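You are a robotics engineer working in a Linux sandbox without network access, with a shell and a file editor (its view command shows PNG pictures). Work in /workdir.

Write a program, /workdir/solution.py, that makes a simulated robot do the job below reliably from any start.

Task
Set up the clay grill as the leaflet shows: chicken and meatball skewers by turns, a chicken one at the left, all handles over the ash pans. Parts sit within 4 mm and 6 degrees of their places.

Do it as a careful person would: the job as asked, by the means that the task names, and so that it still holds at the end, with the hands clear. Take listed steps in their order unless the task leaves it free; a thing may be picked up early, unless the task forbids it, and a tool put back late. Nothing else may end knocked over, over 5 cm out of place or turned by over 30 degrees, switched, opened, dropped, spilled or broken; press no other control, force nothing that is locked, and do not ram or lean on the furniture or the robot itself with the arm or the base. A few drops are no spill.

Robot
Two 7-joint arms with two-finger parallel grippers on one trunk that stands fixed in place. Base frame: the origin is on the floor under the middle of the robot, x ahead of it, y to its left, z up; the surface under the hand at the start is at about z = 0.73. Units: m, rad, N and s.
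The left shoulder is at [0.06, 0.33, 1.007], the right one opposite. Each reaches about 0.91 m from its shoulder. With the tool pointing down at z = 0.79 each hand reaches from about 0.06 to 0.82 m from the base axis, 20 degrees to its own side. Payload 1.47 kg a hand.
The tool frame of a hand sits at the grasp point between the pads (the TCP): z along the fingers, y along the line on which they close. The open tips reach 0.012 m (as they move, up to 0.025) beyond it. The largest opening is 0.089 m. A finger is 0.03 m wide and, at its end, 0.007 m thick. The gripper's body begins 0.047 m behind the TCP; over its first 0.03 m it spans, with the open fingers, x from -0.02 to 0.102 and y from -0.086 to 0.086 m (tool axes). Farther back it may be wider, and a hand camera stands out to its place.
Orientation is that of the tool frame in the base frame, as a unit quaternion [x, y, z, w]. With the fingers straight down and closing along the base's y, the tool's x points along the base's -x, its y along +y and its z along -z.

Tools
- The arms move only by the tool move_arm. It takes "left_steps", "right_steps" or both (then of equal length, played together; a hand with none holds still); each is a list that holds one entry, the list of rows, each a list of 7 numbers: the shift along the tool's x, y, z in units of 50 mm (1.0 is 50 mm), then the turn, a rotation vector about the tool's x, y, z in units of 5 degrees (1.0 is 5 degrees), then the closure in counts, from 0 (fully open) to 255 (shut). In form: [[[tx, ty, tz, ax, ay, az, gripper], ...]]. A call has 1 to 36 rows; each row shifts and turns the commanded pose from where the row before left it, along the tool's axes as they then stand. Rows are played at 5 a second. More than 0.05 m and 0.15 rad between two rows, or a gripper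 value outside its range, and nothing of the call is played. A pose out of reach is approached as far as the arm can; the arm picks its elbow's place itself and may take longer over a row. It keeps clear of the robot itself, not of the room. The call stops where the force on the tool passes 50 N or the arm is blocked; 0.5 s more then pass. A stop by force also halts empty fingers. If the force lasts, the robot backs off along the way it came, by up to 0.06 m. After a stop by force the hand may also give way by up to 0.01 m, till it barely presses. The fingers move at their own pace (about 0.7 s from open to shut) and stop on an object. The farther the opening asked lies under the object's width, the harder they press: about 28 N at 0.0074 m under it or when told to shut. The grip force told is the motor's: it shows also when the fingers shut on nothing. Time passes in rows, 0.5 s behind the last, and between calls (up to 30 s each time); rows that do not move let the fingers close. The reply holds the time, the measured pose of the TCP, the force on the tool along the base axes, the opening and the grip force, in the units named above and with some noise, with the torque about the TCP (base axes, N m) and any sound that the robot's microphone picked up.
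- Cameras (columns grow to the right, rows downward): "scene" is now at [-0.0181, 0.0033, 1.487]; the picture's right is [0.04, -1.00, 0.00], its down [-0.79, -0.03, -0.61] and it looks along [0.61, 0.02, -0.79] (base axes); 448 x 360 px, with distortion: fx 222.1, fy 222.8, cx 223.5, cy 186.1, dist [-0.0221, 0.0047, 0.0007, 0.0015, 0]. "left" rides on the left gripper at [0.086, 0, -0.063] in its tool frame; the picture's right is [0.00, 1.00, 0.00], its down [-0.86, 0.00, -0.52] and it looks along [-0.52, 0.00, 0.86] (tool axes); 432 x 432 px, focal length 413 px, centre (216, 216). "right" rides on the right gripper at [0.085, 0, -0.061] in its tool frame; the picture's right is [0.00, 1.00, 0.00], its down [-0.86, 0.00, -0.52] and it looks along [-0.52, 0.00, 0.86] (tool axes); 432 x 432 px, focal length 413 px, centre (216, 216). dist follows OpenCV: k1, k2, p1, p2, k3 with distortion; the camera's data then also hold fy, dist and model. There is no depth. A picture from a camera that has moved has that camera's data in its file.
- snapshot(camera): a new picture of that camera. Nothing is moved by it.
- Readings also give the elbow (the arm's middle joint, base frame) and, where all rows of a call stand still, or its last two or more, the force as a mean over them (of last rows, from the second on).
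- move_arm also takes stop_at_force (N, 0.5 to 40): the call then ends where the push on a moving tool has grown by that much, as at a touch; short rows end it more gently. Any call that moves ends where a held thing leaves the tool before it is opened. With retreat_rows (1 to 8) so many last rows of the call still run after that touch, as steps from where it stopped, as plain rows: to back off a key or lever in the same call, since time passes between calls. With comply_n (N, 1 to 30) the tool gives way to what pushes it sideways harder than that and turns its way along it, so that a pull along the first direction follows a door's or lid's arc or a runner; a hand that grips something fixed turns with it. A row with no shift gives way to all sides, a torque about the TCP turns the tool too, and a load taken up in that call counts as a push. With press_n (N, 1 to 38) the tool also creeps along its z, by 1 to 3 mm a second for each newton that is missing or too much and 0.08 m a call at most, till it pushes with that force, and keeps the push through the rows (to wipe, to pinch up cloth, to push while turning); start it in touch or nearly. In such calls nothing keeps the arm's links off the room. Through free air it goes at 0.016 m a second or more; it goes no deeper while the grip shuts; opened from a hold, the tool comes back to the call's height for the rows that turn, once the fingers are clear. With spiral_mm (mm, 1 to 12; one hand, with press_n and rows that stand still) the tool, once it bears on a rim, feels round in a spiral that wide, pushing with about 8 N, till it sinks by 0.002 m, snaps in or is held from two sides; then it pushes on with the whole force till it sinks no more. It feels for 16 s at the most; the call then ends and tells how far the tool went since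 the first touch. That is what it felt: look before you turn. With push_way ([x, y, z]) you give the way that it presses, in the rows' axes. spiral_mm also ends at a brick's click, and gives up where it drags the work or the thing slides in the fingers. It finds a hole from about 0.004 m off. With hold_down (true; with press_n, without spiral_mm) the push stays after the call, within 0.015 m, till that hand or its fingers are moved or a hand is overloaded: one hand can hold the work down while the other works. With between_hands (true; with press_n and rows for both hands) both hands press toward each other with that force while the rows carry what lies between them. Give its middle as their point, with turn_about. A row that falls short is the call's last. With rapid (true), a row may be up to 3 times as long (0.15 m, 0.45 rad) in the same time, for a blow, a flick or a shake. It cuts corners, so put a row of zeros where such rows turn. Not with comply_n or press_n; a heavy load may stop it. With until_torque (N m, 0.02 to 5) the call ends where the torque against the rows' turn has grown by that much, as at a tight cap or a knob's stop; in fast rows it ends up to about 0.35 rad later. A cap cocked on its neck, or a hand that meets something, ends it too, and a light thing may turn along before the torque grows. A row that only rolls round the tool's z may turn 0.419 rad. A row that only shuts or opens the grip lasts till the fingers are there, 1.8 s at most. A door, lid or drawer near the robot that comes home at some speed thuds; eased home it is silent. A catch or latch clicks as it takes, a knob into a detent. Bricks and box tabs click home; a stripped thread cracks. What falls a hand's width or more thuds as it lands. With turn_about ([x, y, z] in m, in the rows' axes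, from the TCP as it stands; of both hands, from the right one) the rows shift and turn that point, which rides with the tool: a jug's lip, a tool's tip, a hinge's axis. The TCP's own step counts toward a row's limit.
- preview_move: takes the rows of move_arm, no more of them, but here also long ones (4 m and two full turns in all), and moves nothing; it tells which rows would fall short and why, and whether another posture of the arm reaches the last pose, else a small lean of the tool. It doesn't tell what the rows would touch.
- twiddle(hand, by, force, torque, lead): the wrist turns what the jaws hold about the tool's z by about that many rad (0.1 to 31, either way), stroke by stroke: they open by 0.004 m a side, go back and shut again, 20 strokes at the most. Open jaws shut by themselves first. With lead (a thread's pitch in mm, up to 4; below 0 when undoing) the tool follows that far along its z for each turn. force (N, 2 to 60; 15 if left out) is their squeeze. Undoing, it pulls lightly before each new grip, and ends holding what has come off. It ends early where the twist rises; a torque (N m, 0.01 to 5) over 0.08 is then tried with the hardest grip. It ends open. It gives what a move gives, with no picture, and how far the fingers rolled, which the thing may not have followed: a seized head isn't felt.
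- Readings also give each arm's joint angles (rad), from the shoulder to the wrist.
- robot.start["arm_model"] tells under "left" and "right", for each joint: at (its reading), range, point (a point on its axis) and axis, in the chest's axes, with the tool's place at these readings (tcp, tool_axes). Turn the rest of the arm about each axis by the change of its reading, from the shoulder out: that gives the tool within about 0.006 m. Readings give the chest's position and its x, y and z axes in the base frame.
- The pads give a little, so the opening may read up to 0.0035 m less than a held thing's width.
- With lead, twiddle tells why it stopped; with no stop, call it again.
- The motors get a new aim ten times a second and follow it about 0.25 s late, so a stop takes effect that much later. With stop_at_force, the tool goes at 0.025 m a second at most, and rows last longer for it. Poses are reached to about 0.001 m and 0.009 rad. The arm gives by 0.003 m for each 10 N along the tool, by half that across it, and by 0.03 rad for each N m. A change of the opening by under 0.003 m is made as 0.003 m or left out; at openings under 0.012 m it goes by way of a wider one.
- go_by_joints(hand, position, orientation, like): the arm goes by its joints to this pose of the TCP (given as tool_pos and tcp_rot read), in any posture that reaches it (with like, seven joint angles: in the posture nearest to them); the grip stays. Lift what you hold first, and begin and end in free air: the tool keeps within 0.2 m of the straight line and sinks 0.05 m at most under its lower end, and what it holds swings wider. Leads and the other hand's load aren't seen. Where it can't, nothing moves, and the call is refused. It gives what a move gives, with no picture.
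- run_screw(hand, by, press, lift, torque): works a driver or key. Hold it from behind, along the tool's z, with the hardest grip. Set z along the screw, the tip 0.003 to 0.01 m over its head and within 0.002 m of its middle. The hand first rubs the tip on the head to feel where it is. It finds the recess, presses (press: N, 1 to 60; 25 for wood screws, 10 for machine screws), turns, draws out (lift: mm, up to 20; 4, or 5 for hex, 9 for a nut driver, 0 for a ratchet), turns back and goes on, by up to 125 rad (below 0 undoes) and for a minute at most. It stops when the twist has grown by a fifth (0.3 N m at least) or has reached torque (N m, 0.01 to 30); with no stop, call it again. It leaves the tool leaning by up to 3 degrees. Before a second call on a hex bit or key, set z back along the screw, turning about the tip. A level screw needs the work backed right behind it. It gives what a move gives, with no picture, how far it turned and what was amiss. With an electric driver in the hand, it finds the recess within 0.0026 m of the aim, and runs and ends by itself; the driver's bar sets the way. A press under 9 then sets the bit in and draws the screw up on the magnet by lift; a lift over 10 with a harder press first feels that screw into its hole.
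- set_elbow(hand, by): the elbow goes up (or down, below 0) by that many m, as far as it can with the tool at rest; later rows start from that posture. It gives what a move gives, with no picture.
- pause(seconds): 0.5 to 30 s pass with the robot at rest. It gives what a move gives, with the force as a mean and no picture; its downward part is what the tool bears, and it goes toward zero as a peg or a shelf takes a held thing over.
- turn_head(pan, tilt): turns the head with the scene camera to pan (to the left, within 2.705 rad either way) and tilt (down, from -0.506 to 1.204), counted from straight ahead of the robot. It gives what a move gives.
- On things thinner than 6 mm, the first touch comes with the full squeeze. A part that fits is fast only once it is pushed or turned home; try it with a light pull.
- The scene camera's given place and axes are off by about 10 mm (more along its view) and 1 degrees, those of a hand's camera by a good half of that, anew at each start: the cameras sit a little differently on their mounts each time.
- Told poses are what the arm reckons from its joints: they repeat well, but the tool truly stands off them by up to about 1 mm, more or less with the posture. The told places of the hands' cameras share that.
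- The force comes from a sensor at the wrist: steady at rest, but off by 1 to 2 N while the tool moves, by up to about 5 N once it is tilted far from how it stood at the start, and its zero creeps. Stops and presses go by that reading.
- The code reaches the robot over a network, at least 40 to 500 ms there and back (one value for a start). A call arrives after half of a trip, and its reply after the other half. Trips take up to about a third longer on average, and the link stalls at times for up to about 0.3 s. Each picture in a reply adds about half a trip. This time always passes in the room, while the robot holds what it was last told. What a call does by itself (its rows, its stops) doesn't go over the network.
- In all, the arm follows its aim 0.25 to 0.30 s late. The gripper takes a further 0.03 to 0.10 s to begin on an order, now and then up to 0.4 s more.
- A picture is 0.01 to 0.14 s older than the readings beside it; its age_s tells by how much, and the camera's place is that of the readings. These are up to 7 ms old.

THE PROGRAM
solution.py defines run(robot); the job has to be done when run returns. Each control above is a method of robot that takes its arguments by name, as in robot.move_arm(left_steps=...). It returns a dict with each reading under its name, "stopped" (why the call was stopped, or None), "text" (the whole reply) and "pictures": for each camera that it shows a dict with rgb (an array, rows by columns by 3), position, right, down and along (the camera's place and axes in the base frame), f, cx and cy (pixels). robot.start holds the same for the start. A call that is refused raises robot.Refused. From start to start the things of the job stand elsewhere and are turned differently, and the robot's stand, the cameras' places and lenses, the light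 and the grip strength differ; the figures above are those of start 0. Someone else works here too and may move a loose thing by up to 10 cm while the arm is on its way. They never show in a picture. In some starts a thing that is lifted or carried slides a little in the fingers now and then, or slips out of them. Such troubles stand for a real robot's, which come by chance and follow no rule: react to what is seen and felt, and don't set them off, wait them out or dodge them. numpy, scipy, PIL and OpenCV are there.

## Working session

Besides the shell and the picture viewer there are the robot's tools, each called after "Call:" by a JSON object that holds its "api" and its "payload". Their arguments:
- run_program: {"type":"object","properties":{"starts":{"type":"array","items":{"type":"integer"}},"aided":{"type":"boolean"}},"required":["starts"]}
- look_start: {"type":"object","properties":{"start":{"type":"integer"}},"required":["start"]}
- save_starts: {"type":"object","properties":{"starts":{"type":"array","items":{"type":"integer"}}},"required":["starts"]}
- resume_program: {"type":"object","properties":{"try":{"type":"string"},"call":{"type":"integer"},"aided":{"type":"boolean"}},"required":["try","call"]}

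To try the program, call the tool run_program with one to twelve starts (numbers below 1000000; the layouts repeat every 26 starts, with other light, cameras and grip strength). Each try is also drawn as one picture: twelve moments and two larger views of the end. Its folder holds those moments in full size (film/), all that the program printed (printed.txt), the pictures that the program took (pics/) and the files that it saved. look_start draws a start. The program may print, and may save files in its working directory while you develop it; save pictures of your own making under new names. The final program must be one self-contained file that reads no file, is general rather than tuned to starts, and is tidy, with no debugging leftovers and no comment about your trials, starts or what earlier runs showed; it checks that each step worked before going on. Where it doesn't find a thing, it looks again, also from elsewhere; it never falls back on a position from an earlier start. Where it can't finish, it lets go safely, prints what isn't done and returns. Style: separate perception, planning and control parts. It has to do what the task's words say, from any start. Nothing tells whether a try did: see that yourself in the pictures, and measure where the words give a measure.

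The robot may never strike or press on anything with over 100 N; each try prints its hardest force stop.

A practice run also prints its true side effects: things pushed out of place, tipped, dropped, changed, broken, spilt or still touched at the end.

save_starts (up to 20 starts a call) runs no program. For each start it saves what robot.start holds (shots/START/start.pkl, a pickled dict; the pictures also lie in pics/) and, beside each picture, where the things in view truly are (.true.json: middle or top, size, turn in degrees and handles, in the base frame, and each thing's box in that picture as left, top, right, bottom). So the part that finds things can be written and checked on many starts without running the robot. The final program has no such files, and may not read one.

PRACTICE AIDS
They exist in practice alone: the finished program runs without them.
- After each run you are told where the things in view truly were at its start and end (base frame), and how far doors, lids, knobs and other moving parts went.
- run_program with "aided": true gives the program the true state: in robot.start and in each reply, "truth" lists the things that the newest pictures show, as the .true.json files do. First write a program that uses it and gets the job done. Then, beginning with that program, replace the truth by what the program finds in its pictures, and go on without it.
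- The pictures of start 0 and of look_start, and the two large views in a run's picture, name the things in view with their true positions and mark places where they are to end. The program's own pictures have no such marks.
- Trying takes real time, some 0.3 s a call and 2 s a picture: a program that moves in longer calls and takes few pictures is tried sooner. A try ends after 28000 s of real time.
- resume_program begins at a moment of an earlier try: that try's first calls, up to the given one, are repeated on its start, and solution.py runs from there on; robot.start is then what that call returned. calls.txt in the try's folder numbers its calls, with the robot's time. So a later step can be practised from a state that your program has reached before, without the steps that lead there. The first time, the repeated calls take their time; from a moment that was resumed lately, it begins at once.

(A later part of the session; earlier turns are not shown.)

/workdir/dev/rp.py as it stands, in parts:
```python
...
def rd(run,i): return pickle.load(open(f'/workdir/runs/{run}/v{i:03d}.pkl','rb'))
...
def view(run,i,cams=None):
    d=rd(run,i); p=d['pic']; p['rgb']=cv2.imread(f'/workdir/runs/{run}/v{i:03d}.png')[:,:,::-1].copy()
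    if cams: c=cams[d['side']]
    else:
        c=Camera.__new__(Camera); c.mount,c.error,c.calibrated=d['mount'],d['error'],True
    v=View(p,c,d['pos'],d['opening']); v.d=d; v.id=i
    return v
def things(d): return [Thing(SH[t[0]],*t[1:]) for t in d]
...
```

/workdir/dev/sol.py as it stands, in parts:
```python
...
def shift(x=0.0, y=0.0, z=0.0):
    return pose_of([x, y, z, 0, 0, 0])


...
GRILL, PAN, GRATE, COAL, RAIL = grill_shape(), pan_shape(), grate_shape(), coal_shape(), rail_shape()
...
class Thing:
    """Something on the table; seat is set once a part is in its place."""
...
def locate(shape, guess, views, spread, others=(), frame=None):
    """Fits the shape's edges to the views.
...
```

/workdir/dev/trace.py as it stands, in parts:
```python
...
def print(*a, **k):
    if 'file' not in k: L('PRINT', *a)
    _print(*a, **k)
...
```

Call:
{"api": "run_program", "payload": {"starts": [104,105,106,107,108,109,110,111,112,113,114,116]}}

```text
start 104: the program ran to its end; ended at 1007 s after 463 calls; force stops 0; side effects: none; picture: runs/021_start104/film.png
truly, at the start (base frame, m): clay grill middle [0.624, 0.066, 0.787], turned -92.0 degrees; ash pan middle [0.572, 0.506, 0.742], turned -111.0 degrees; fire grate middle [0.763, 0.502, 0.74], turned -96.0 degrees; charcoal stick middle [0.754, 0.285, 0.744], turned -94.0 degrees; charcoal stick middle [0.782, 0.4, 0.744], turned -93.0 degrees; skewer rail middle [0.419, 0.172, 0.741], turned -107.0 degrees; ash pan middle [0.568, -0.422, 0.742], turned -95.0 degrees; fire grate middle [0.786, -0.372, 0.74], turned -77.0 degrees; charcoal stick middle [0.757, -0.062, 0.744], turned -54.0 degrees; charcoal stick middle [0.754, -0.199, 0.744], turned -63.0 degrees; charcoal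 stick middle [0.888, -0.212, 0.744], turned -105.0 degrees; skewer rail middle [0.478, -0.121, 0.741], turned -91.0 degrees; chicken skewer middle [0.614, 0.376, 0.748], turned -90.0 degrees; meatball skewer middle [0.605, -0.152, 0.748], turned -85.0 degrees; chicken skewer middle [0.614, 0.322, 0.748], turned -90.0 degrees; meatball skewer middle [0.61, -0.205, 0.748], turned -85.0 degrees
truly, at the end (base frame, m): clay grill middle [0.624, 0.066, 0.787], turned -92.0 degrees; ash pan middle [0.601, 0.134, 0.777], turned -92.0 degrees; fire grate middle [0.628, 0.132, 0.8], turned -92.0 degrees; charcoal stick middle [0.625, 0.093, 0.811], turned 88.0 degrees; charcoal stick middle [0.63, 0.173, 0.811], turned 88.0 degrees; charcoal stick middle [0.628, 0.133, 0.811], turned 88.0 degrees; skewer rail middle [0.578, 0.068, 0.846], turned -93.0 degrees; ash pan middle [0.596, 0.0, 0.777], turned -93.0 degrees; fire grate middle [0.622, -0.001, 0.8], turned -92.0 degrees; charcoal stick middle [0.624, 0.039, 0.811], turned -92.0 degrees; charcoal stick middle [0.62, -0.041, 0.811], turned 88.0 degrees; charcoal stick middle [0.622, -0.003, 0.811], turned 88.0 degrees; skewer rail middle [0.67, 0.064, 0.846], turned -92.0 degrees; chicken skewer middle [0.614, 0.176, 0.85], turned -93.0 degrees; meatball skewer middle [0.604, -0.044, 0.85], turned -92.0 degrees; chicken skewer middle [0.61, 0.089, 0.85], turned -93.0 degrees
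charcoal stick 3: it is not where it was
The grill is set up.
sim 1007s calls 463 views 83 wall 1205s

start 105: the program ran to its end; ended at 792 s after 445 calls; force stops 0; side effects: none; picture: runs/021_start105/film.png
truly, at the start (base frame, m): clay grill middle [0.609, 0.04, 0.787], turned -94.0 degrees; ash pan middle [0.487, 0.495, 0.742], turned -99.0 degrees; fire grate middle [0.768, 0.505, 0.74], turned -67.0 degrees; charcoal stick middle [0.755, 0.183, 0.744], turned -86.0 degrees; charcoal stick middle [0.77, 0.313, 0.744], turned -99.0 degrees; charcoal stick middle [0.775, 0.371, 0.744], turned -84.0 degrees; skewer rail middle [0.382, 0.138, 0.741], turned -102.0 degrees; ash pan middle [0.503, -0.394, 0.742], turned -80.0 degrees; fire grate middle [0.808, -0.374, 0.74], turned -68.0 degrees; charcoal stick middle [0.765, -0.084, 0.744], turned -104.0 degrees; charcoal stick middle [0.842, -0.187, 0.744], turned -113.0 degrees; charcoal stick middle [0.767, -0.238, 0.744], turned -95.0 degrees; skewer rail middle [0.47, -0.009, 0.741], turned -99.0 degrees; chicken skewer middle [0.615, 0.379, 0.748], turned -87.0 degrees; meatball skewer middle [0.62, -0.168, 0.748], turned -86.0 degrees; chicken skewer middle [0.617, 0.326, 0.748], turned -87.0 degrees
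truly, at the end (base frame, m): clay grill middle [0.609, 0.04, 0.787], turned -94.0 degrees; ash pan middle [0.587, 0.109, 0.777], turned -94.0 degrees; fire grate middle [0.614, 0.106, 0.8], turned -94.0 degrees; charcoal stick middle [0.611, 0.066, 0.811], turned 86.0 degrees; charcoal stick middle [0.616, 0.146, 0.811], turned 87.0 degrees; charcoal stick middle [0.613, 0.107, 0.811], turned -93.0 degrees; skewer rail middle [0.655, 0.038, 0.846], turned -94.0 degrees; ash pan middle [0.579, -0.025, 0.777], turned -94.0 degrees; fire grate middle [0.605, -0.027, 0.8], turned -94.0 degrees; charcoal stick middle [0.607, 0.013, 0.811], turned -94.0 degrees; charcoal stick middle [0.601, -0.067, 0.811], turned 86.0 degrees; charcoal stick middle [0.605, -0.027, 0.811], turned -94.0 degrees; skewer rail middle [0.563, 0.044, 0.846], turned -94.0 degrees; chicken skewer middle [0.601, 0.15, 0.85], turned -94.0 degrees; meatball skewer middle [0.587, -0.068, 0.85], turned -94.0 degrees; chicken skewer middle [0.595, 0.063, 0.85], turned -94.0 degrees
right fire grate: the grill is not where it was
left fire grate: it slipped out of the fingers
The grill is set up.
sim 792s calls 445 views 83 wall 965s

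start 106: the program ran to its end; ended at 712 s after 421 calls; force stops 0; side effects: none; picture: runs/021_start106/film.png
truly, at the start (base frame, m): clay grill middle [0.638, 0.052, 0.787], turned -86.0 degrees; ash pan middle [0.477, 0.508, 0.742], turned -67.0 degrees; fire grate middle [0.828, 0.503, 0.74], turned -94.0 degrees; charcoal stick middle [0.757, 0.25, 0.744], turned -86.0 degrees; charcoal stick middle [0.76, 0.303, 0.744], turned -90.0 degrees; skewer rail middle [0.41, 0.109, 0.741], turned -82.0 degrees; ash pan middle [0.561, -0.425, 0.742], turned -103.0 degrees; fire grate middle [0.747, -0.401, 0.74], turned -98.0 degrees; charcoal stick middle [0.765, -0.147, 0.744], turned -94.0 degrees; charcoal stick middle [0.756, -0.207, 0.744], turned -85.0 degrees; charcoal stick middle [0.848, -0.231, 0.744], turned -98.0 degrees; skewer rail middle [0.482, -0.16, 0.741], turned -85.0 degrees; chicken skewer middle [0.602, 0.369, 0.748], turned -93.0 degrees; meatball skewer middle [0.609, -0.168, 0.748], turned -83.0 degrees; chicken skewer middle [0.6, 0.315, 0.748], turned -93.0 degrees; meatball skewer middle [0.616, -0.221, 0.748], turned -83.0 degrees
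truly, at the end (base frame, m): clay grill middle [0.638, 0.052, 0.787], turned -86.0 degrees; ash pan middle [0.608, 0.117, 0.777], turned -86.0 degrees; fire grate middle [0.633, 0.118, 0.8], turned -86.0 degrees; charcoal stick middle [0.637, 0.079, 0.811], turned -86.0 degrees; charcoal stick middle [0.632, 0.158, 0.811], turned -86.0 degrees; charcoal stick middle [0.634, 0.118, 0.811], turned 94.0 degrees; skewer rail middle [0.593, 0.049, 0.846], turned -86.0 degrees; ash pan middle [0.617, -0.018, 0.777], turned -86.0 degrees; fire grate middle [0.644, -0.015, 0.8], turned -86.0 degrees; charcoal stick middle [0.641, 0.025, 0.811], turned -86.0 degrees; charcoal stick middle [0.647, -0.055, 0.811], turned -86.0 degrees; charcoal stick middle [0.644, -0.016, 0.811], turned 94.0 degrees; skewer rail middle [0.685, 0.056, 0.846], turned -86.0 degrees; chicken skewer middle [0.615, 0.161, 0.85], turned -86.0 degrees; meatball skewer middle [0.63, -0.059, 0.85], turned -86.0 degrees; chicken skewer middle [0.622, 0.072, 0.85], turned -86.0 degrees
The grill is set up.
sim 712s calls 421 views 77 wall 924s

start 107: the program ran to its end; ended at 719 s after 409 calls; force stops 0; side effects: none; picture: runs/021_start107/film.png
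truly, at the start (base frame, m): clay grill middle [0.622, 0.061, 0.787], turned -88.0 degrees; ash pan middle [0.622, 0.51, 0.742], turned -125.0 degrees; fire grate middle [0.883, 0.414, 0.74], turned -72.0 degrees; charcoal stick middle [0.738, 0.289, 0.744], turned -94.0 degrees; charcoal stick middle [0.756, 0.382, 0.744], turned -106.0 degrees; skewer rail middle [0.417, 0.188, 0.741], turned -94.0 degrees; ash pan middle [0.595, -0.424, 0.742], turned -83.0 degrees; fire grate middle [0.892, -0.255, 0.74], turned -70.0 degrees; charcoal stick middle [0.756, -0.073, 0.744], turned -117.0 degrees; charcoal stick middle [0.76, -0.176, 0.744], turned -100.0 degrees; charcoal stick middle [0.756, -0.318, 0.744], turned -63.0 degrees; skewer rail middle [0.432, -0.123, 0.741], turned -70.0 degrees; chicken skewer middle [0.608, 0.376, 0.748], turned -94.0 degrees; meatball skewer middle [0.607, -0.163, 0.748], turned -93.0 degrees; chicken skewer middle [0.605, 0.322, 0.748], turned -94.0 degrees; meatball skewer middle [0.605, -0.217, 0.748], turned -93.0 degrees
truly, at the end (base frame, m): clay grill middle [0.622, 0.061, 0.787], turned -88.0 degrees; ash pan middle [0.594, 0.127, 0.777], turned -88.0 degrees; fire grate middle [0.62, 0.128, 0.8], turned -88.0 degrees; charcoal stick middle [0.622, 0.087, 0.811], turned 91.0 degrees; charcoal stick middle [0.619, 0.167, 0.811], turned 91.0 degrees; charcoal stick middle [0.62, 0.128, 0.811], turned 92.0 degrees; skewer rail middle [0.576, 0.06, 0.846], turned -88.0 degrees; ash pan middle [0.598, -0.007, 0.777], turned -88.0 degrees; fire grate middle [0.624, -0.007, 0.8], turned -88.0 degrees; charcoal stick middle [0.624, 0.032, 0.811], turned 92.0 degrees; charcoal stick middle [0.625, -0.045, 0.811], turned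 92.0 degrees; charcoal stick middle [0.625, -0.006, 0.811], turned 92.0 degrees; skewer rail middle [0.668, 0.063, 0.846], turned -88.0 degrees; chicken skewer middle [0.604, 0.17, 0.85], turned -88.0 degrees; meatball skewer middle [0.609, -0.049, 0.85], turned -88.0 degrees; chicken skewer middle [0.607, 0.083, 0.85], turned -88.0 degrees
The grill is set up.
sim 719s calls 409 views 76 wall 902s

start 108: the program ran to its end; ended at 837 s after 423 calls; force stops 0; side effects: none; picture: runs/021_start108/film.png
truly, at the start (base frame, m): clay grill middle [0.622, 0.066, 0.787], turned -96.0 degrees; ash pan middle [0.703, 0.496, 0.742], turned -106.0 degrees; fire grate middle [0.901, 0.396, 0.74], turned -92.0 degrees; charcoal stick middle [0.801, 0.245, 0.744], turned -97.0 degrees; charcoal stick middle [0.766, 0.307, 0.744], turned -99.0 degrees; charcoal stick middle [0.743, 0.389, 0.744], turned -82.0 degrees; skewer rail middle [0.385, 0.078, 0.741], turned -116.0 degrees; ash pan middle [0.521, -0.419, 0.742], turned -79.0 degrees; fire grate middle [0.823, -0.366, 0.74], turned -87.0 degrees; charcoal stick middle [0.765, -0.104, 0.744], turned -91.0 degrees; charcoal stick middle [0.772, -0.212, 0.744], turned -89.0 degrees; charcoal stick middle [0.76, -0.266, 0.744], turned -90.0 degrees; skewer rail middle [0.493, -0.062, 0.741], turned -97.0 degrees; chicken skewer middle [0.614, 0.376, 0.748], turned -90.0 degrees; meatball skewer middle [0.631, -0.171, 0.748], turned -89.0 degrees; chicken skewer middle [0.614, 0.322, 0.748], turned -90.0 degrees
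truly, at the end (base frame, m): clay grill middle [0.622, 0.066, 0.787], turned -96.0 degrees; ash pan middle [0.603, 0.134, 0.777], turned -95.0 degrees; fire grate middle [0.629, 0.133, 0.8], turned -96.0 degrees; charcoal stick middle [0.625, 0.092, 0.811], turned 84.0 degrees; charcoal stick middle [0.632, 0.172, 0.811], turned 84.0 degrees; charcoal stick middle [0.628, 0.132, 0.811], turned -95.0 degrees; skewer rail middle [0.577, 0.071, 0.846], turned -96.0 degrees; ash pan middle [0.59, 0.002, 0.777], turned -95.0 degrees; fire grate middle [0.617, -0.001, 0.8], turned -96.0 degrees; charcoal stick middle [0.619, 0.039, 0.811], turned -96.0 degrees; charcoal stick middle [0.611, -0.04, 0.811], turned 84.0 degrees; charcoal stick middle [0.615, 0.0, 0.811], turned -95.0 degrees; skewer rail middle [0.668, 0.062, 0.846], turned -95.0 degrees; chicken skewer middle [0.618, 0.177, 0.85], turned -96.0 degrees; meatball skewer middle [0.597, -0.043, 0.85], turned -96.0 degrees; chicken skewer middle [0.61, 0.089, 0.85], turned -95.0 degrees
right fire grate: the fingers met something on their way
The grill is set up.
sim 837s calls 423 views 79 wall 976s

start 109: the program ran to its end; ended at 751 s after 451 calls; force stops 0; side effects: none; picture: runs/021_start109/film.png
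truly, at the start (base frame, m): clay grill middle [0.6, 0.062, 0.787], turned -89.0 degrees; ash pan middle [0.649, 0.499, 0.742], turned -88.0 degrees; fire grate middle [0.825, 0.478, 0.74], turned -101.0 degrees; charcoal stick middle [0.847, 0.286, 0.744], turned -62.0 degrees; charcoal stick middle [0.767, 0.274, 0.744], turned -60.0 degrees; skewer rail middle [0.428, 0.215, 0.741], turned -69.0 degrees; ash pan middle [0.476, -0.379, 0.742], turned -103.0 degrees; fire grate middle [0.769, -0.417, 0.74], turned -89.0 degrees; charcoal stick middle [0.728, -0.085, 0.744], turned -96.0 degrees; charcoal stick middle [0.765, -0.179, 0.744], turned -58.0 degrees; charcoal stick middle [0.754, -0.248, 0.744], turned -69.0 degrees; skewer rail middle [0.402, -0.083, 0.741], turned -75.0 degrees; chicken skewer middle [0.617, 0.375, 0.748], turned -88.0 degrees; meatball skewer middle [0.612, -0.152, 0.748], turned -88.0 degrees; chicken skewer middle [0.62, 0.321, 0.748], turned -88.0 degrees; meatball skewer middle [0.614, -0.206, 0.748], turned -88.0 degrees
truly, at the end (base frame, m): clay grill middle [0.6, 0.062, 0.787], turned -89.0 degrees; ash pan middle [0.573, 0.129, 0.777], turned -89.0 degrees; fire grate middle [0.6, 0.128, 0.8], turned -89.0 degrees; charcoal stick middle [0.599, 0.088, 0.811], turned 91.0 degrees; charcoal stick middle [0.599, 0.127, 0.811], turned 91.0 degrees; charcoal stick middle [0.598, 0.169, 0.811], turned -89.0 degrees; skewer rail middle [0.646, 0.063, 0.846], turned -89.0 degrees; ash pan middle [0.575, -0.006, 0.777], turned -89.0 degrees; fire grate middle [0.602, -0.004, 0.8], turned -89.0 degrees; charcoal stick middle [0.601, 0.035, 0.811], turned 91.0 degrees; charcoal stick middle [0.602, -0.045, 0.811], turned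 -89.0 degrees; charcoal stick middle [0.602, -0.004, 0.811], turned 91.0 degrees; skewer rail middle [0.554, 0.062, 0.846], turned -89.0 degrees; chicken skewer middle [0.583, 0.172, 0.85], turned -89.0 degrees; meatball skewer middle [0.586, -0.049, 0.85], turned -89.0 degrees; chicken skewer middle [0.585, 0.084, 0.85], turned -89.0 degrees
charcoal stick 4: it is not where it was
The grill is set up.
sim 751s calls 451 views 81 wall 983s

start 110: the program ran to its end; ended at 753 s after 419 calls; force stops 0; side effects: none; picture: runs/021_start110/film.png
truly, at the start (base frame, m): clay grill middle [0.65, 0.05, 0.787], turned -90.0 degrees; ash pan middle [0.571, 0.519, 0.742], turned -57.0 degrees; fire grate middle [0.78, 0.519, 0.74], turned -61.0 degrees; charcoal stick middle [0.767, 0.24, 0.744], turned -85.0 degrees; charcoal stick middle [0.761, 0.296, 0.744], turned -86.0 degrees; charcoal stick middle [0.761, 0.378, 0.744], turned -88.0 degrees; skewer rail middle [0.396, 0.089, 0.741], turned -68.0 degrees; ash pan middle [0.506, -0.406, 0.742], turned -67.0 degrees; fire grate middle [0.749, -0.43, 0.74], turned -83.0 degrees; charcoal stick middle [0.846, -0.102, 0.744], turned -93.0 degrees; charcoal stick middle [0.825, -0.166, 0.744], turned -118.0 degrees; charcoal stick middle [0.777, -0.289, 0.744], turned -98.0 degrees; skewer rail middle [0.479, -0.15, 0.741], turned -91.0 degrees; chicken skewer middle [0.617, 0.373, 0.748], turned -86.0 degrees; meatball skewer middle [0.627, -0.166, 0.748], turned -95.0 degrees; chicken skewer middle [0.621, 0.319, 0.748], turned -86.0 degrees
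truly, at the end (base frame, m): clay grill middle [0.65, 0.05, 0.787], turned -90.0 degrees; ash pan middle [0.624, 0.116, 0.777], turned -90.0 degrees; fire grate middle [0.651, 0.117, 0.8], turned -90.0 degrees; charcoal stick middle [0.65, 0.077, 0.811], turned -90.0 degrees; charcoal stick middle [0.65, 0.158, 0.811], turned -90.0 degrees; charcoal stick middle [0.65, 0.117, 0.811], turned 90.0 degrees; skewer rail middle [0.604, 0.05, 0.846], turned -90.0 degrees; ash pan middle [0.624, -0.018, 0.777], turned -90.0 degrees; fire grate middle [0.65, -0.017, 0.8], turned -90.0 degrees; charcoal stick middle [0.649, 0.023, 0.811], turned 90.0 degrees; charcoal stick middle [0.649, -0.057, 0.811], turned 90.0 degrees; charcoal stick middle [0.65, -0.017, 0.811], turned -90.0 degrees; skewer rail middle [0.696, 0.051, 0.846], turned -90.0 degrees; chicken skewer middle [0.635, 0.16, 0.85], turned -90.0 degrees; meatball skewer middle [0.634, -0.06, 0.85], turned -90.0 degrees; chicken skewer middle [0.635, 0.072, 0.85], turned -90.0 degrees
charcoal stick 6: it slipped out of the fingers
The grill is set up.
sim 753s calls 419 views 78 wall 971s

start 111: the program ran to its end; ended at 762 s after 433 calls; force stops 0; side effects: none; picture: runs/021_start111/film.png
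truly, at the start (base frame, m): clay grill middle [0.652, 0.048, 0.787], turned -89.0 degrees; ash pan middle [0.543, 0.523, 0.742], turned -89.0 degrees; fire grate middle [0.743, 0.493, 0.74], turned -85.0 degrees; charcoal stick middle [0.751, 0.244, 0.744], turned -89.0 degrees; charcoal stick middle [0.764, 0.313, 0.744], turned -83.0 degrees; charcoal stick middle [0.753, 0.396, 0.744], turned -94.0 degrees; skewer rail middle [0.414, 0.161, 0.741], turned -110.0 degrees; ash pan middle [0.467, -0.38, 0.742], turned -105.0 degrees; fire grate middle [0.808, -0.392, 0.74], turned -93.0 degrees; charcoal stick middle [0.775, -0.129, 0.744], turned -105.0 degrees; charcoal stick middle [0.862, -0.159, 0.744], turned -127.0 degrees; charcoal stick middle [0.84, -0.242, 0.744], turned -115.0 degrees; skewer rail middle [0.459, -0.148, 0.741], turned -90.0 degrees; chicken skewer middle [0.603, 0.361, 0.748], turned -93.0 degrees; meatball skewer middle [0.617, -0.159, 0.748], turned -89.0 degrees; chicken skewer middle [0.6, 0.307, 0.748], turned -93.0 degrees
truly, at the end (base frame, m): clay grill middle [0.652, 0.048, 0.787], turned -89.0 degrees; ash pan middle [0.625, 0.115, 0.777], turned -89.0 degrees; fire grate middle [0.651, 0.115, 0.8], turned -89.0 degrees; charcoal stick middle [0.652, 0.075, 0.811], turned 91.0 degrees; charcoal stick middle [0.65, 0.156, 0.811], turned -89.0 degrees; charcoal stick middle [0.651, 0.116, 0.811], turned 91.0 degrees; skewer rail middle [0.606, 0.048, 0.846], turned -89.0 degrees; ash pan middle [0.627, -0.018, 0.777], turned -89.0 degrees; fire grate middle [0.653, -0.019, 0.8], turned -89.0 degrees; charcoal stick middle [0.653, 0.021, 0.811], turned -89.0 degrees; charcoal stick middle [0.653, -0.058, 0.811], turned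 91.0 degrees; charcoal stick middle [0.653, -0.018, 0.811], turned 91.0 degrees; skewer rail middle [0.697, 0.05, 0.846], turned -89.0 degrees; chicken skewer middle [0.634, 0.158, 0.85], turned -89.0 degrees; meatball skewer middle [0.638, -0.062, 0.85], turned -89.0 degrees; chicken skewer middle [0.636, 0.07, 0.85], turned -89.0 degrees
left fire grate: it is not where it was
The grill is set up.
sim 762s calls 433 views 79 wall 948s

start 112: the program ran to its end; ended at 864 s after 449 calls; force stops 0; side effects: none; picture: runs/021_start112/film.png
truly, at the start (base frame, m): clay grill middle [0.604, 0.059, 0.787], turned -85.0 degrees; ash pan middle [0.579, 0.513, 0.742], turned -60.0 degrees; fire grate middle [0.869, 0.425, 0.74], turned -73.0 degrees; charcoal stick middle [0.835, 0.234, 0.744], turned -70.0 degrees; charcoal stick middle [0.744, 0.288, 0.744], turned -95.0 degrees; skewer rail middle [0.386, 0.098, 0.741], turned -71.0 degrees; ash pan middle [0.553, -0.403, 0.742], turned -123.0 degrees; fire grate middle [0.764, -0.386, 0.74], turned -80.0 degrees; charcoal stick middle [0.8, -0.03, 0.744], turned -63.0 degrees; charcoal stick middle [0.8, -0.212, 0.744], turned -103.0 degrees; charcoal stick middle [0.767, -0.268, 0.744], turned -91.0 degrees; skewer rail middle [0.47, -0.129, 0.741], turned -90.0 degrees; chicken skewer middle [0.603, 0.385, 0.748], turned -92.0 degrees; meatball skewer middle [0.627, -0.155, 0.748], turned -90.0 degrees; chicken skewer middle [0.601, 0.331, 0.748], turned -92.0 degrees; meatball skewer middle [0.627, -0.209, 0.748], turned -90.0 degrees
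truly, at the end (base frame, m): clay grill middle [0.604, 0.059, 0.787], turned -85.0 degrees; ash pan middle [0.573, 0.124, 0.777], turned -85.0 degrees; fire grate middle [0.599, 0.126, 0.8], turned -85.0 degrees; charcoal stick middle [0.602, 0.086, 0.811], turned 95.0 degrees; charcoal stick middle [0.595, 0.166, 0.811], turned 95.0 degrees; charcoal stick middle [0.599, 0.127, 0.811], turned 95.0 degrees; skewer rail middle [0.559, 0.056, 0.846], turned -85.0 degrees; ash pan middle [0.585, -0.01, 0.777], turned -85.0 degrees; fire grate middle [0.611, -0.007, 0.8], turned -85.0 degrees; charcoal stick middle [0.607, 0.033, 0.811], turned 95.0 degrees; charcoal stick middle [0.613, -0.046, 0.811], turned 95.0 degrees; charcoal stick middle [0.61, -0.008, 0.811], turned -85.0 degrees; skewer rail middle [0.65, 0.063, 0.846], turned -85.0 degrees; chicken skewer middle [0.579, 0.168, 0.85], turned -85.0 degrees; meatball skewer middle [0.599, -0.052, 0.85], turned -85.0 degrees; chicken skewer middle [0.588, 0.081, 0.85], turned -85.0 degrees
right fire grate: the fingers did not get hold of it
The grill is set up.
sim 863s calls 449 views 81 wall 1015s

start 113: the program ran to its end; ended at 807 s after 478 calls; force stops 0; side effects: none; picture: runs/021_start113/film.png
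truly, at the start (base frame, m): clay grill middle [0.612, 0.045, 0.787], turned -81.0 degrees; ash pan middle [0.544, 0.514, 0.742], turned -69.0 degrees; fire grate middle [0.779, 0.495, 0.74], turned -119.0 degrees; charcoal stick middle [0.76, 0.225, 0.744], turned -84.0 degrees; charcoal stick middle [0.752, 0.294, 0.744], turned -89.0 degrees; charcoal stick middle [0.762, 0.357, 0.744], turned -95.0 degrees; skewer rail middle [0.416, 0.165, 0.741], turned -100.0 degrees; ash pan middle [0.576, -0.417, 0.742], turned -91.0 degrees; fire grate middle [0.811, -0.386, 0.74], turned -97.0 degrees; charcoal stick middle [0.794, -0.103, 0.744], turned -87.0 degrees; charcoal stick middle [0.824, -0.2, 0.744], turned -122.0 degrees; charcoal stick middle [0.744, -0.235, 0.744], turned -75.0 degrees; skewer rail middle [0.464, -0.137, 0.741], turned -95.0 degrees; chicken skewer middle [0.612, 0.365, 0.748], turned -92.0 degrees; meatball skewer middle [0.6, -0.173, 0.748], turned -85.0 degrees; chicken skewer middle [0.611, 0.311, 0.748], turned -92.0 degrees
truly, at the end (base frame, m): clay grill middle [0.612, 0.045, 0.787], turned -81.0 degrees; ash pan middle [0.577, 0.106, 0.777], turned -81.0 degrees; fire grate middle [0.603, 0.111, 0.8], turned -81.0 degrees; charcoal stick middle [0.608, 0.071, 0.811], turned -81.0 degrees; charcoal stick middle [0.597, 0.151, 0.811], turned -81.0 degrees; charcoal stick middle [0.602, 0.111, 0.811], turned 99.0 degrees; skewer rail middle [0.566, 0.037, 0.846], turned -81.0 degrees; ash pan middle [0.597, -0.026, 0.777], turned -81.0 degrees; fire grate middle [0.623, -0.02, 0.8], turned -81.0 degrees; charcoal stick middle [0.616, 0.019, 0.811], turned 98.0 degrees; charcoal stick middle [0.628, -0.061, 0.811], turned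 99.0 degrees; charcoal stick middle [0.622, -0.02, 0.811], turned 98.0 degrees; skewer rail middle [0.658, 0.052, 0.846], turned -81.0 degrees; chicken skewer middle [0.581, 0.151, 0.85], turned -81.0 degrees; meatball skewer middle [0.615, -0.067, 0.85], turned -81.0 degrees; chicken skewer middle [0.595, 0.064, 0.85], turned -82.0 degrees
right fire grate: it slipped out of the fingers
right fire grate: the fingers met something on their way
The grill is set up.
sim 807s calls 478 views 92 wall 987s

start 114: the program ran to its end; ended at 1122 s after 591 calls; force stops 0; side effects: none; picture: runs/021_start114/film.png
truly, at the start (base frame, m): clay grill middle [0.63, 0.051, 0.787], turned -90.0 degrees; ash pan middle [0.656, 0.523, 0.742], turned -84.0 degrees; fire grate middle [0.826, 0.466, 0.74], turned -83.0 degrees; charcoal stick middle [0.756, 0.307, 0.744], turned -98.0 degrees; charcoal stick middle [0.769, 0.362, 0.744], turned -98.0 degrees; skewer rail middle [0.402, 0.168, 0.741], turned -78.0 degrees; ash pan middle [0.539, -0.413, 0.742], turned -116.0 degrees; fire grate middle [0.81, -0.408, 0.74], turned -68.0 degrees; charcoal stick middle [0.798, -0.14, 0.744], turned -60.0 degrees; charcoal stick middle [0.896, -0.122, 0.744], turned -92.0 degrees; charcoal stick middle [0.77, -0.265, 0.744], turned -104.0 degrees; skewer rail middle [0.523, -0.095, 0.741], turned -91.0 degrees; chicken skewer middle [0.61, 0.384, 0.748], turned -86.0 degrees; meatball skewer middle [0.632, -0.177, 0.748], turned -91.0 degrees; chicken skewer middle [0.614, 0.33, 0.748], turned -86.0 degrees; meatball skewer middle [0.632, -0.231, 0.748], turned -91.0 degrees
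truly, at the end (base frame, m): clay grill middle [0.63, 0.051, 0.787], turned -90.0 degrees; ash pan middle [0.604, 0.119, 0.777], turned -90.0 degrees; fire grate middle [0.63, 0.118, 0.8], turned -90.0 degrees; charcoal stick middle [0.63, 0.078, 0.811], turned 90.0 degrees; charcoal stick middle [0.63, 0.158, 0.811], turned 90.0 degrees; charcoal stick middle [0.63, 0.118, 0.811], turned 90.0 degrees; skewer rail middle [0.402, 0.168, 0.741], turned -78.0 degrees; ash pan middle [0.603, -0.016, 0.777], turned -90.0 degrees; fire grate middle [0.631, -0.016, 0.8], turned -90.0 degrees; charcoal stick middle [0.628, -0.057, 0.811], turned 90.0 degrees; charcoal stick middle [0.63, 0.024, 0.811], turned 90.0 degrees; charcoal stick middle [0.63, -0.015, 0.811], turned -90.0 degrees; skewer rail middle [0.391, -0.18, 0.736], turned -90.0 degrees; chicken skewer middle [0.61, 0.384, 0.748], turned -86.0 degrees; meatball skewer middle [0.632, -0.177, 0.748], turned -91.0 degrees; chicken skewer middle [0.614, 0.33, 0.748], turned -86.0 degrees
charcoal stick 3: it slipped out of the fingers
charcoal stick 5: the grill is not where it was
charcoal stick 5: the grill is not where it was
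charcoal stick 5: it slipped out of the fingers
rear rail: it slipped out of the fingers
rear rail: the grill is not where it was
rear rail: the arm cannot follow its way
rear rail: the arm cannot follow its way
rear rail: the arm cannot follow its way
rear rail: the arm cannot follow its way
rear rail: the arm cannot follow its way
rear rail: the arm cannot follow its way
rear rail: the arm cannot follow its way
rear rail: the arm cannot follow its way
rear rail: the arm cannot follow its way
rear rail: the arm cannot follow its way
rear rail: the arm cannot follow its way
rear rail: the arm cannot follow its way
Stopped: the rear rail does not go into its place.
Not done: rear rail, front rail, chicken skewer in notch 1, chicken skewer in notch 3, chicken skewer in notch 5, meatball skewer in notch 2, meatball skewer in notch 4, meatball skewer in notch 6.
sim 1122s calls 591 views 117 wall 1261s

start 116: the program ran to its end; ended at 803 s after 444 calls; force stops 0; side effects: none; picture: runs/021_start116/film.png
truly, at the start (base frame, m): clay grill middle [0.616, 0.04, 0.787], turned -92.0 degrees; ash pan middle [0.623, 0.523, 0.742], turned -112.0 degrees; fire grate middle [0.874, 0.438, 0.74], turned -70.0 degrees; charcoal stick middle [0.763, 0.234, 0.744], turned -107.0 degrees; charcoal stick middle [0.764, 0.313, 0.744], turned -78.0 degrees; charcoal stick middle [0.763, 0.369, 0.744], turned -87.0 degrees; skewer rail middle [0.421, 0.143, 0.741], turned -105.0 degrees; ash pan middle [0.612, -0.407, 0.742], turned -76.0 degrees; fire grate middle [0.871, -0.296, 0.74], turned -91.0 degrees; charcoal stick middle [0.756, -0.095, 0.744], turned -124.0 degrees; charcoal stick middle [0.864, -0.157, 0.744], turned -108.0 degrees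; charcoal stick middle [0.749, -0.289, 0.744], turned -64.0 degrees; skewer rail middle [0.49, -0.11, 0.741], turned -90.0 degrees; chicken skewer middle [0.623, 0.368, 0.748], turned -88.0 degrees; meatball skewer middle [0.603, -0.169, 0.748], turned -86.0 degrees; chicken skewer middle [0.625, 0.314, 0.748], turned -88.0 degrees
truly, at the end (base frame, m): clay grill middle [0.616, 0.04, 0.787], turned -92.0 degrees; ash pan middle [0.593, 0.107, 0.777], turned -92.0 degrees; fire grate middle [0.619, 0.106, 0.8], turned -92.0 degrees; charcoal stick middle [0.618, 0.067, 0.811], turned 88.0 degrees; charcoal stick middle [0.621, 0.148, 0.811], turned -93.0 degrees; charcoal stick middle [0.62, 0.107, 0.811], turned 88.0 degrees; skewer rail middle [0.57, 0.042, 0.846], turned -92.0 degrees; ash pan middle [0.588, -0.026, 0.777], turned -92.0 degrees; fire grate middle [0.614, -0.026, 0.8], turned -92.0 degrees; charcoal stick middle [0.615, 0.014, 0.811], turned -92.0 degrees; charcoal stick middle [0.612, -0.068, 0.811], turned 88.0 degrees; charcoal stick middle [0.614, -0.028, 0.811], turned 88.0 degrees; skewer rail middle [0.662, 0.038, 0.846], turned -92.0 degrees; chicken skewer middle [0.606, 0.151, 0.85], turned -92.0 degrees; meatball skewer middle [0.597, -0.07, 0.85], turned -92.0 degrees; chicken skewer middle [0.602, 0.062, 0.85], turned -92.0 degrees
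charcoal stick 4: it slipped out of the fingers
The grill is set up.
sim 803s calls 444 views 82 wall 978s
```

```bash
cd /workdir; python3 dev/ls.py 021_start114 | grep '!!' | cut -c1-1100; grep -n "INSTALL rear rail" -A 100 runs/021_start114/log.txt | sed 's/M=\[[^]]*\]//' | cut -c1-260 | sed -n 12,75p
```

```text
#163 coal 3 | l s c5.9 w33 v35:95 STOP in row 6 (left  held thing left th !!it slipped out of the fingers G:93 FOUND [charcoal stick, [750, 194.4, 730, 0, 0, -3.0]] dropped [charcoal stick] | l s c6.0 w33 v38:90 f[0.2 0 1.4] | l d c3.0 w51.5 v39:95 v40:94(0.2 0 4.3 0 -0.7 0) G:88 f[0.4 -0.1 1.7] G:93 v41:97
#228 coal 5 | r s c1.0 w33 v45:98 | r d c3.3 w51.5 v46:87 f[-0.4 0.5 -1.6] v47:87 G:45w.48 !!the grill is not where it was G:89 FOUND [charcoal stick, [719.7, -389.6, 730, 0, 0, 0.8]] dropped [charcoal stick] | r d c3.3 w51.5 v50:85 v51:92 G:47w.50 !!the grill is not where it was T[0.3 -0.2 4.7] G:92 HUNT charcoal stick [53, 54, 55] 3s [720, -389.6, 745.9], yaw 1 up, [0.1, 0, 10], bottom 731.3 FOUND [charcoal stick, [720.1, -389.6, 731.6, -0.1, -0.5, 0.7], meatball skewer, [645.0, -234.3, 738 | r d c3.3 w51.5 v64:100 STOP in row 5 (right  held thing left t !!it slipped out of the fingers G:89 HUNT charcoal stick [66, 67, 68] 3s [721.2, -387.5, 745.2], yaw -3 up, [0.1, 0, 10], bottom 730.8 FOUND [charcoal stick, [721.3, -387.5, 730.9, 0, -0.3, -3.1]] dropped [charcoal stick] | r d c3.4 w51.5 v77:99 v78:86 G:52 f[0 0.2 2.4] G:90 v79:88
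#438 rear rail G:90 FOUND [skewer rail, [521.6, -94.5, 730, 0, 0, -0.8]] dropped [skewer rail] | r d c6.6 w12 v86:92 STOP in row 16 (right  held thing left  !!it slipped out of the fingers G:83 v87:46w.20(-2.6 2.2 -5.5 0.2 0 0.1) v87:53w.30(-5.0 -11.5 -1.4 1.6 0.7 1.0) v87:38w.35(-7.1 7.1 -4.5 -7.3 0.2 10.9) v87:52w.29(-3.7 -13.3 -3.9 2.1 1.4 1.3) CHECK rear rail UNSEEN [-67.4 -0.2 28.7 0.5 0.2 -0.3] G:82 CHECK rear rail UNSEEN [-67.4 -0.2 28.7 0.5 0.2 -0.3] HUNT skewer rail [89, 90, 91] 7s [564.0, 36.7, 851.4], yaw 26 up, [-10, 0, 0], bottom 845.4 FOUND [skewer rail, [554.2, 31.8, 851.5, -20.7, 88.3, 20.7]] dropped [skewer rail] | r s c1.6 w22 v92:90 v93:97 G:64w.45 !!the grill is not where it was T[0.3 0.2 2.2] G:88 !!the arm cannot follow its way !!the arm cannot follow its way !!the arm cannot follow its way !!the arm cannot follow its way !!the arm cannot follow its way !!the arm cannot follow its way !!the arm cannot follow its way !!the arm cannot follow its way !!the arm cannot follow its way !!the arm cannot follow its way !!the arm cannot follow its way !!the arm cannot fol
575-[447  848.1]   view 86 r [520.6 -138.3 812.3 0.1 0.2 89.3] aimerr [-0.1 0.0 0.0] J 0.78 0.35 -0.40 2.11 0.20 0.72 -1.31
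576-[447  848.1]   fit skewer rail v86 match=0.92/0.70/192 step=[-0.1 -0.0 0.0 0.0 0.0 0.0] at=[521.5 -94.6 730.0 0.0 0.0 -0.8]
577-[448  849.4]     mv r n=1  p=[520.5 -138.4 798.9] F=[0.4, -0.3, 0.5]  w=27.8/0.1 
578-[449  851.9]     mv r n=8 stop5 p=[520.9 -138.4 767.5] F=[0.3, -0.2, 0.5]  w=27.8/0.1 
579-[449  851.9]       felt  [0.1 0.2 -0.0] [-0.0 -0.2 -0.3] F [0.3 -0.2 0.5]
580-[450  853.2]     mv r n=1  p=[520.9 -138.2 767.6] F=[-0.2, -0.4, 0.8]  w=11.8/27.7 
581-[451  855.1]     mv r n=6  p=[520.7 -138.5 812.0] F=[-0.3, -0.2, -2.5]  w=11.8/27.9 
582-[451  855.1]   PUT [674.9 51.5 835.1 0.0 0.0 -0.1]
583-[452  859.3]     mv r n=20  p=[607.3 7.3 900.9] F=[0.3, -0.4, 0.2]  w=0.0/22.9 STOP in row 16 (right hand): the held thing left the tool; the commanded pose is now the measured one
584-[452  859.3] PRINT rear rail: it slipped out of the fingers
585-[453  863.7]     mv r n=18  p=[505.1 52.1 1042.3] F=[0.9, -0.9, -0.1]  w=88.8/0.0 
586-[455  864.9]   view 87 r [505.0 52.4 1042.3 0.0 -47.9 -0.1] aimerr [-0.0 0.0 0.0] J 1.80 0.06 -0.95 2.03 -0.95 0.70 1.50
587-[455  864.9]   fit grill v87 match=0.83/0.80/701 step=[-0.1 0.1 -0.0 0.0 0.0 -0.0] at=[628.8 51.7 730.1 0.0 0.0 -0.1]
588-[455  864.9]   fit skewer rail v87 match=0.46/0.20/457 step=[-2.6 2.2 -5.5 0.2 0.0 0.1] at=[672.2 53.8 829.6 0.2 -0.0 0.0]
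589-[455  864.9]   fit skewer rail v87 match=0.53/0.30/473 step=[-5.0 -11.5 -1.4 1.6 0.7 1.0] at=[669.7 40.4 833.7 1.6 0.7 1.0]
590-[455  864.9]   fit skewer rail v87 match=0.38/0.35/481 step=[-7.1 7.1 -4.5 -7.3 0.2 10.9] at=[600.3 57.3 859.4 -6.8 0.3 10.6]
591-[455  864.9]   fit skewer rail v87 match=0.52/0.29/475 step=[-3.7 -13.3 -3.9 2.1 1.4 1.3] at=[670.8 38.7 831.3 2.1 1.4 1.2]
592-[455  864.9]   CHECK rear rail UNSEEN [-67.4 -0.2 28.7 0.5 0.2 -0.3]
593-[456  867.9]     mv r n=8  p=[518.3 1.4 1041.6] F=[0.4, -0.3, 0.0]  w=88.8/0.1 
594-[458  869.0]   view 88 r [518.3 1.4 1041.6 23.9 -41.8 30.0] aimerr [-0.0 -0.0 -0.0] J 1.76 -0.26 -1.14 2.27 -1.11 0.27 0.98
595-[458  869.0]   fit grill v88 match=0.82/0.80/706 step=[-0.0 -0.5 -0.0 0.0 0.0 -0.0] at=[628.8 51.2 730.1 0.0 0.0 -0.1]
596-[458  869.0]   CHECK rear rail UNSEEN [-67.4 -0.2 28.7 0.5 0.2 -0.3]
597-[458  869.0]   SEEK [607.3 51.0 874.8] {'thorough': False}
598-[459  872.1]     mv r n=9  p=[572.6 52.2 1052.2] F=[0.5, -0.7, 0.2]  w=88.8/0.0 
599-[461  873.3]   view 89 r [572.7 52.2 1052.2 -0.1 -30.9 0.2] aimerr [-0.0 0.0 -0.0] J 1.65 0.46 -1.10 1.66 0.10 0.82 0.62
600-[462  876.7]     mv r n=7  p=[488.7 -30.5 1013.8] F=[0.3, -0.6, -0.3]  w=88.8/0.0 
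601-[464  877.9]   view 90 r [489.0 -30.1 1014.4 17.7 -50.2 -0.4] aimerr [0.0 0.1 0.1] J 2.75 0.39 -2.13 2.58 -0.10 -0.11 0.85
602-[465  880.4]     mv r n=8  p=[489.3 133.9 1013.3] F=[0.7, -1.0, -0.4]  w=88.8/0.0 
603-[467  881.5]   view 91 r [489.2 133.8 1013.3 -18.0 -49.9 0.1] aimerr [-0.0 -0.0 -0.0] J 2.00 0.87 -1.30 1.64 -0.08 0.89 1.02
604-[467  881.5]   HUNT skewer rail [89, 90, 91] 7s (array([564.0, 36.7, 851.4]), 'yaw 26 up', array([-10.0, 0.0, -0.0]), 'bottom 845.4')
605-[467  881.5]   FOUND [('skewer rail', array([554.2, 31.8, 851.5, -20.7, 88.3, 20.7]))] dropped ['skewer rail']
606-[467  881.5]   plan 0.7s [554.2 31.8 851.5 -20.7 88.3 20.7] ('right', 'stage', 'cost 1.6 w 22 open 38', array([544.5, 76.1, 873.0, -0.0, 0.1, 116.4]), array([543.5, 223.3, 856.1, -0.1, -90.0, 89.9]))
607-[467  881.5]   PICK [544.5 76.1 873.0 -0.0 0.1 116.4]
608-[468  895.3]     mv r n=22  p=[544.9 76.9 901.4] F=[0.2, -0.2, 0.8]  w=38.1/0.1 
609-[470  896.5]   view 92 r [545.1 76.6 901.1 -0.1 -0.0 116.8] aimerr [0.1 0.0 -0.0] J 0.98 0.65 -0.40 1.36 0.26 1.18 -1.48
610-[470  896.5]   fit skewer rail v92 match=0.90/0.82/174 step=[-0.7 -0.5 0.7 -0.1 -0.0 0.0] at=[555.1 31.7 852.2 -20.7 88.3 20.8]
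611-[471  897.8]     mv r n=1  p=[545.0 75.5 906.4] F=[0.3, -0.4, 0.2]  w=38.1/0.1 
612-[472  900.1]     mv r n=8 stop5 p=[545.2 75.7 873.0] F=[0.4, -0.4, 0.7]  w=38.1/0.1 
613-[472  900.1]       felt  [-0.1 -0.2 -0.8] [0.3 -0.2 -0.3] F [0.4 -0.4 0.7]
614-[473  901.4]     mv r n=1  p=[545.2 75.6 873.2] F=[0.4, 0.1, 0.6]  w=21.8/27.9 
615-[474  903.1]     mv r n=5  p=[544.6 75.8 901.1] F=[0.3, -0.5, -1.3]  w=21.8/27.6 
616-[474  903.1]   PUT [565.0 179.3 845.1 0.0 0.0 -0.1]
617-[475  908.0]     mv r n=21  p=[474.7 223.7 865.2] F=[1.2, -0.6, -2.2]  w=21.8/28.4 
618-[477  909.2]   view 93 r [474.7 223.6 865.3 0.1 -89.7 90.3] aimerr [0.0 0.0 -0.1] J 2.12 1.69 -1.39 1.67 -0.22 0.45 0.39
619-[477  909.2]   fit skewer rail v93 match=0.97/0.96/77 step=[-0.3 0.1 0.3 -0.0 -0.3 0.0] at=[495.4 179.4 854.5 -0.2 0.3 -0.5]
620-[477  909.2]   fit grill v93 match=0.64/0.45/84 step=[0.0 0.1 -0.0 0.0 0.0 0.1] at=[628.8 51.3 730.1 0.0 0.0 -0.0]
621-[477  909.2] PRINT rear rail: the grill is not where it was
622-[477  909.2]   PUT [379.0 -179.9 736.0 0.4 90.0 -0.4]
623-[478  914.3]     mv r n=20  p=[389.3 -136.1 790.8] F=[0.1, -0.2, -1.2]  w=21.8/27.7 
624-[479  915.6]     mv r n=3  p=[389.9 -136.2 776.9] F=[0.4, -0.6, -1.2]  w=21.8/28.3 
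625-[480  917.7]     mv r n=6 stop4 p=[390.5 -135.8 758.6] F=[0.6, -0.2, -1.1]  w=21.8/28.0 STOP in row 6 (right hand): touch; the commanded pose now lies on the row's line, as far along as the tool got
626-[480  917.7]       felt TOUCH [0.3 0.2 2.2] [-0.2 0.0 0.4] F [0.6 -0.2 -1.1]
627-[481  918.8]     mv r n=1  p=[390.5 -135.9 758.3] F=[0.3, -0.3, 0.4]  w=29.6/0.0 
628-[482  920.5]     mv r n=5  p=[390.7 -135.6 792.3] F=[0.2, -0.6, 0.5]  w=29.6/0.0 
629-[483  924.4]     mv r n=16  p=[378.5 -420.8 1039.6] F=[0.2, -0.4, 0.3]  w=88.8/0.0 
630-[484  928.2]     mv r n=14  p=[505.0 51.7 1041.7] F=[0.9, -0.7, -0.3]  w=88.8/0.0 
631-[486  929.4]   view 94 r [504.9 51.8 1041.4 0.1 -47.8 0.0] aimerr [-0.0 -0.0 -0.1] J 0.62 0.04 0.26 2.03 -1.01 0.74 1.53
632-[486  929.4]   fit grill v94 match=0.88/0.86/718 step=[0.1 0.5 -0.0 0.0 0.0 0.0] at=[628.9 51.7 730.1 0.0 0.0 -0.1]
633-[486  929.4]   SEEK [390.6 -179.9 737.7] {'thorough': True}
634-[487  932.2]     mv r n=9  p=[355.4 -179.0 1052.5] F=[0.9, -1.0, 0.2]  w=88.8/0.0 
635-[489  933.3]   view 95 r [355.4 -178.7 1052.4 0.1 -30.9 -0.1] aimerr [-0.1 0.1 -0.0] J 0.78 -0.89 -0.09 2.66 -0.49 1.00 0.90
636-[490  935.6]     mv r n=7  p=[287.2 -246.3 1021.6] F=[0.9, -0.5, -0.2]  w=88.8/0.1  right hand out of reach, approached as far as the arm can: row 6 (row 6: joint 2, 4 at its end (1 is at the shoulder); short by 0.016 m and 0.052 rad)
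637-[490  935.6] PRINT rear rail: the arm cannot follow its way
638-[491  938.3]     mv r n=10  p=[380.4 -420.6 1041.1] F=[0.5, -0.1, 0.2]  w=88.8/0.0 
```

```bash
cd /workdir/dev; grep -h "fit grill" ../runs/021_start105/log.txt | awk '{split($0,a,"match="); split(a[2],b,"/"); if (b[1]<0.6) print}' | cut -c1-150; python3 rp.py 021_start114 3 1.0 47 51 93; cp /tmp/m.png /tmp/m1.png; cat > t34.py <<'E'
# grill fits in take_aim views: true vs displaced guesses
from rp import *
from multiprocessing import Pool
def work(f):
    run,i=f.split('/')[-2],int(f[-7:-4]); d=rd(run,i)
    q=[x for x in d['fits'] if x['shape']=='grill' and x['spread'][0]==1.2]
    if not q: return None
    q=q[0]; v=view(run,i); o=things(q['others']); rng=np.random.default_rng(i); out=[]
    for k in range(3):
        a=rng.uniform(0,6.28); r=rng.uniform(15,100) if k else 0
        dd=np.array([np.cos(a),np.sin(a),0])*r
        mv=shift(*dd)
        oo=[o[0]]+[Thing(t.shape,mv@t.pose) for t in o[1:]]
        f=locate(GRILL,mv@q['guess'],[v],q['spread'],oo); out.append((f.match,f.weakest,f.points))
    return run,i,o[0].shape.name,out
if __name__=='__main__':
    fs=sorted(glob.glob('/workdir/runs/018_start*/v*.pkl')+glob.glob('/workdir/runs/021_start*/v*.pkl'))
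    with Pool(2) as p: R=[r for r in p.imap(work,fs,8) if r]
    pickle.dump(R,open('/tmp/t34.pkl','wb'))
    T=np.array([r[3][0] for r in R]); F=np.array([o for r in R for o in r[3][1:]])
    T=T[T[:,2]>60]; F=F[F[:,2]>60]
    print(len(T),np.percentile(T[:,:2],[0,1,5,10,50],axis=0).round(2).T); print(len(F),np.percentile(F[:,:2],[50,90,95,99,100],axis=0).round(2).T)
    for m,w in ((0.5,0.45),(0.42,0.4),(0.4,0.35),(0.35,0.3),(0.3,0.3)):
        ok=lambda A:(A[:,0]>m)&(A[:,1]>w); print(m,w,'false alarms',(~ok(T)).sum(),'missed',ok(F).sum())
    print([(r[0][-3:],r[1],r[2][:5],np.round(r[3][0],2).tolist()) for r in R if r[3][0][2]>60 and (r[3][0][0]<0.55 or r[3][0][1]<0.5)])
E
python3 t34.py
```

```text
[ 64  113.5]   fit grill v18 match=0.00/0.00/0 step=[-0.0 -0.0 0.0 0.0 0.0 0.0] at=[608.2 40.4 729.6 0.0 0.0 -3.5]
[ 83  150.6]   fit grill v21 match=0.00/0.00/0 step=[-0.0 0.0 0.0 0.0 0.0 -0.0] at=[608.2 40.6 729.6 0.0 0.0 -3.4]
[266  494.2]   fit grill v51 match=0.51/0.53/79 step=[-0.2 -0.1 -0.0 0.0 0.0 -0.0] at=[608.4 39.6 729.6 0.0 0.0 -3.6]
229 [[0.45 0.51 0.61 0.69 0.9 ]
 [0.37 0.46 0.54 0.59 0.88]]
493 [[0.24 0.49 0.62 0.77 0.85]
 [0.19 0.45 0.53 0.69 0.78]]
0.5 0.45 false alarms 5 missed 35
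0.42 0.4 false alarms 1 missed 50
0.4 0.35 false alarms 0 missed 64
0.35 0.3 false alarms 0 missed 99
0.3 0.3 false alarms 0 missed 117
[('t80', 45, 'charc', [0.53, 0.55, 75.0]), ('t88', 48, 'charc', [0.54, 0.55, 80.0]), ('t89', 30, 'fire ', [0.6, 0.37, 139.0]), ('105', 25, 'fire ', [0.77, 0.45, 100.0]), ('105', 51, 'charc', [0.51, 0.53, 79.0]), ('114', 47, 'charc', [0.45, 0.48, 82.0]), ('114', 51, 'charc', [0.47, 0.5, 83.0]), ('114', 78, 'charc', [0.52, 0.52, 81.0]), ('114', 93, 'skewe', [0.64, 0.45, 84.0])]
```

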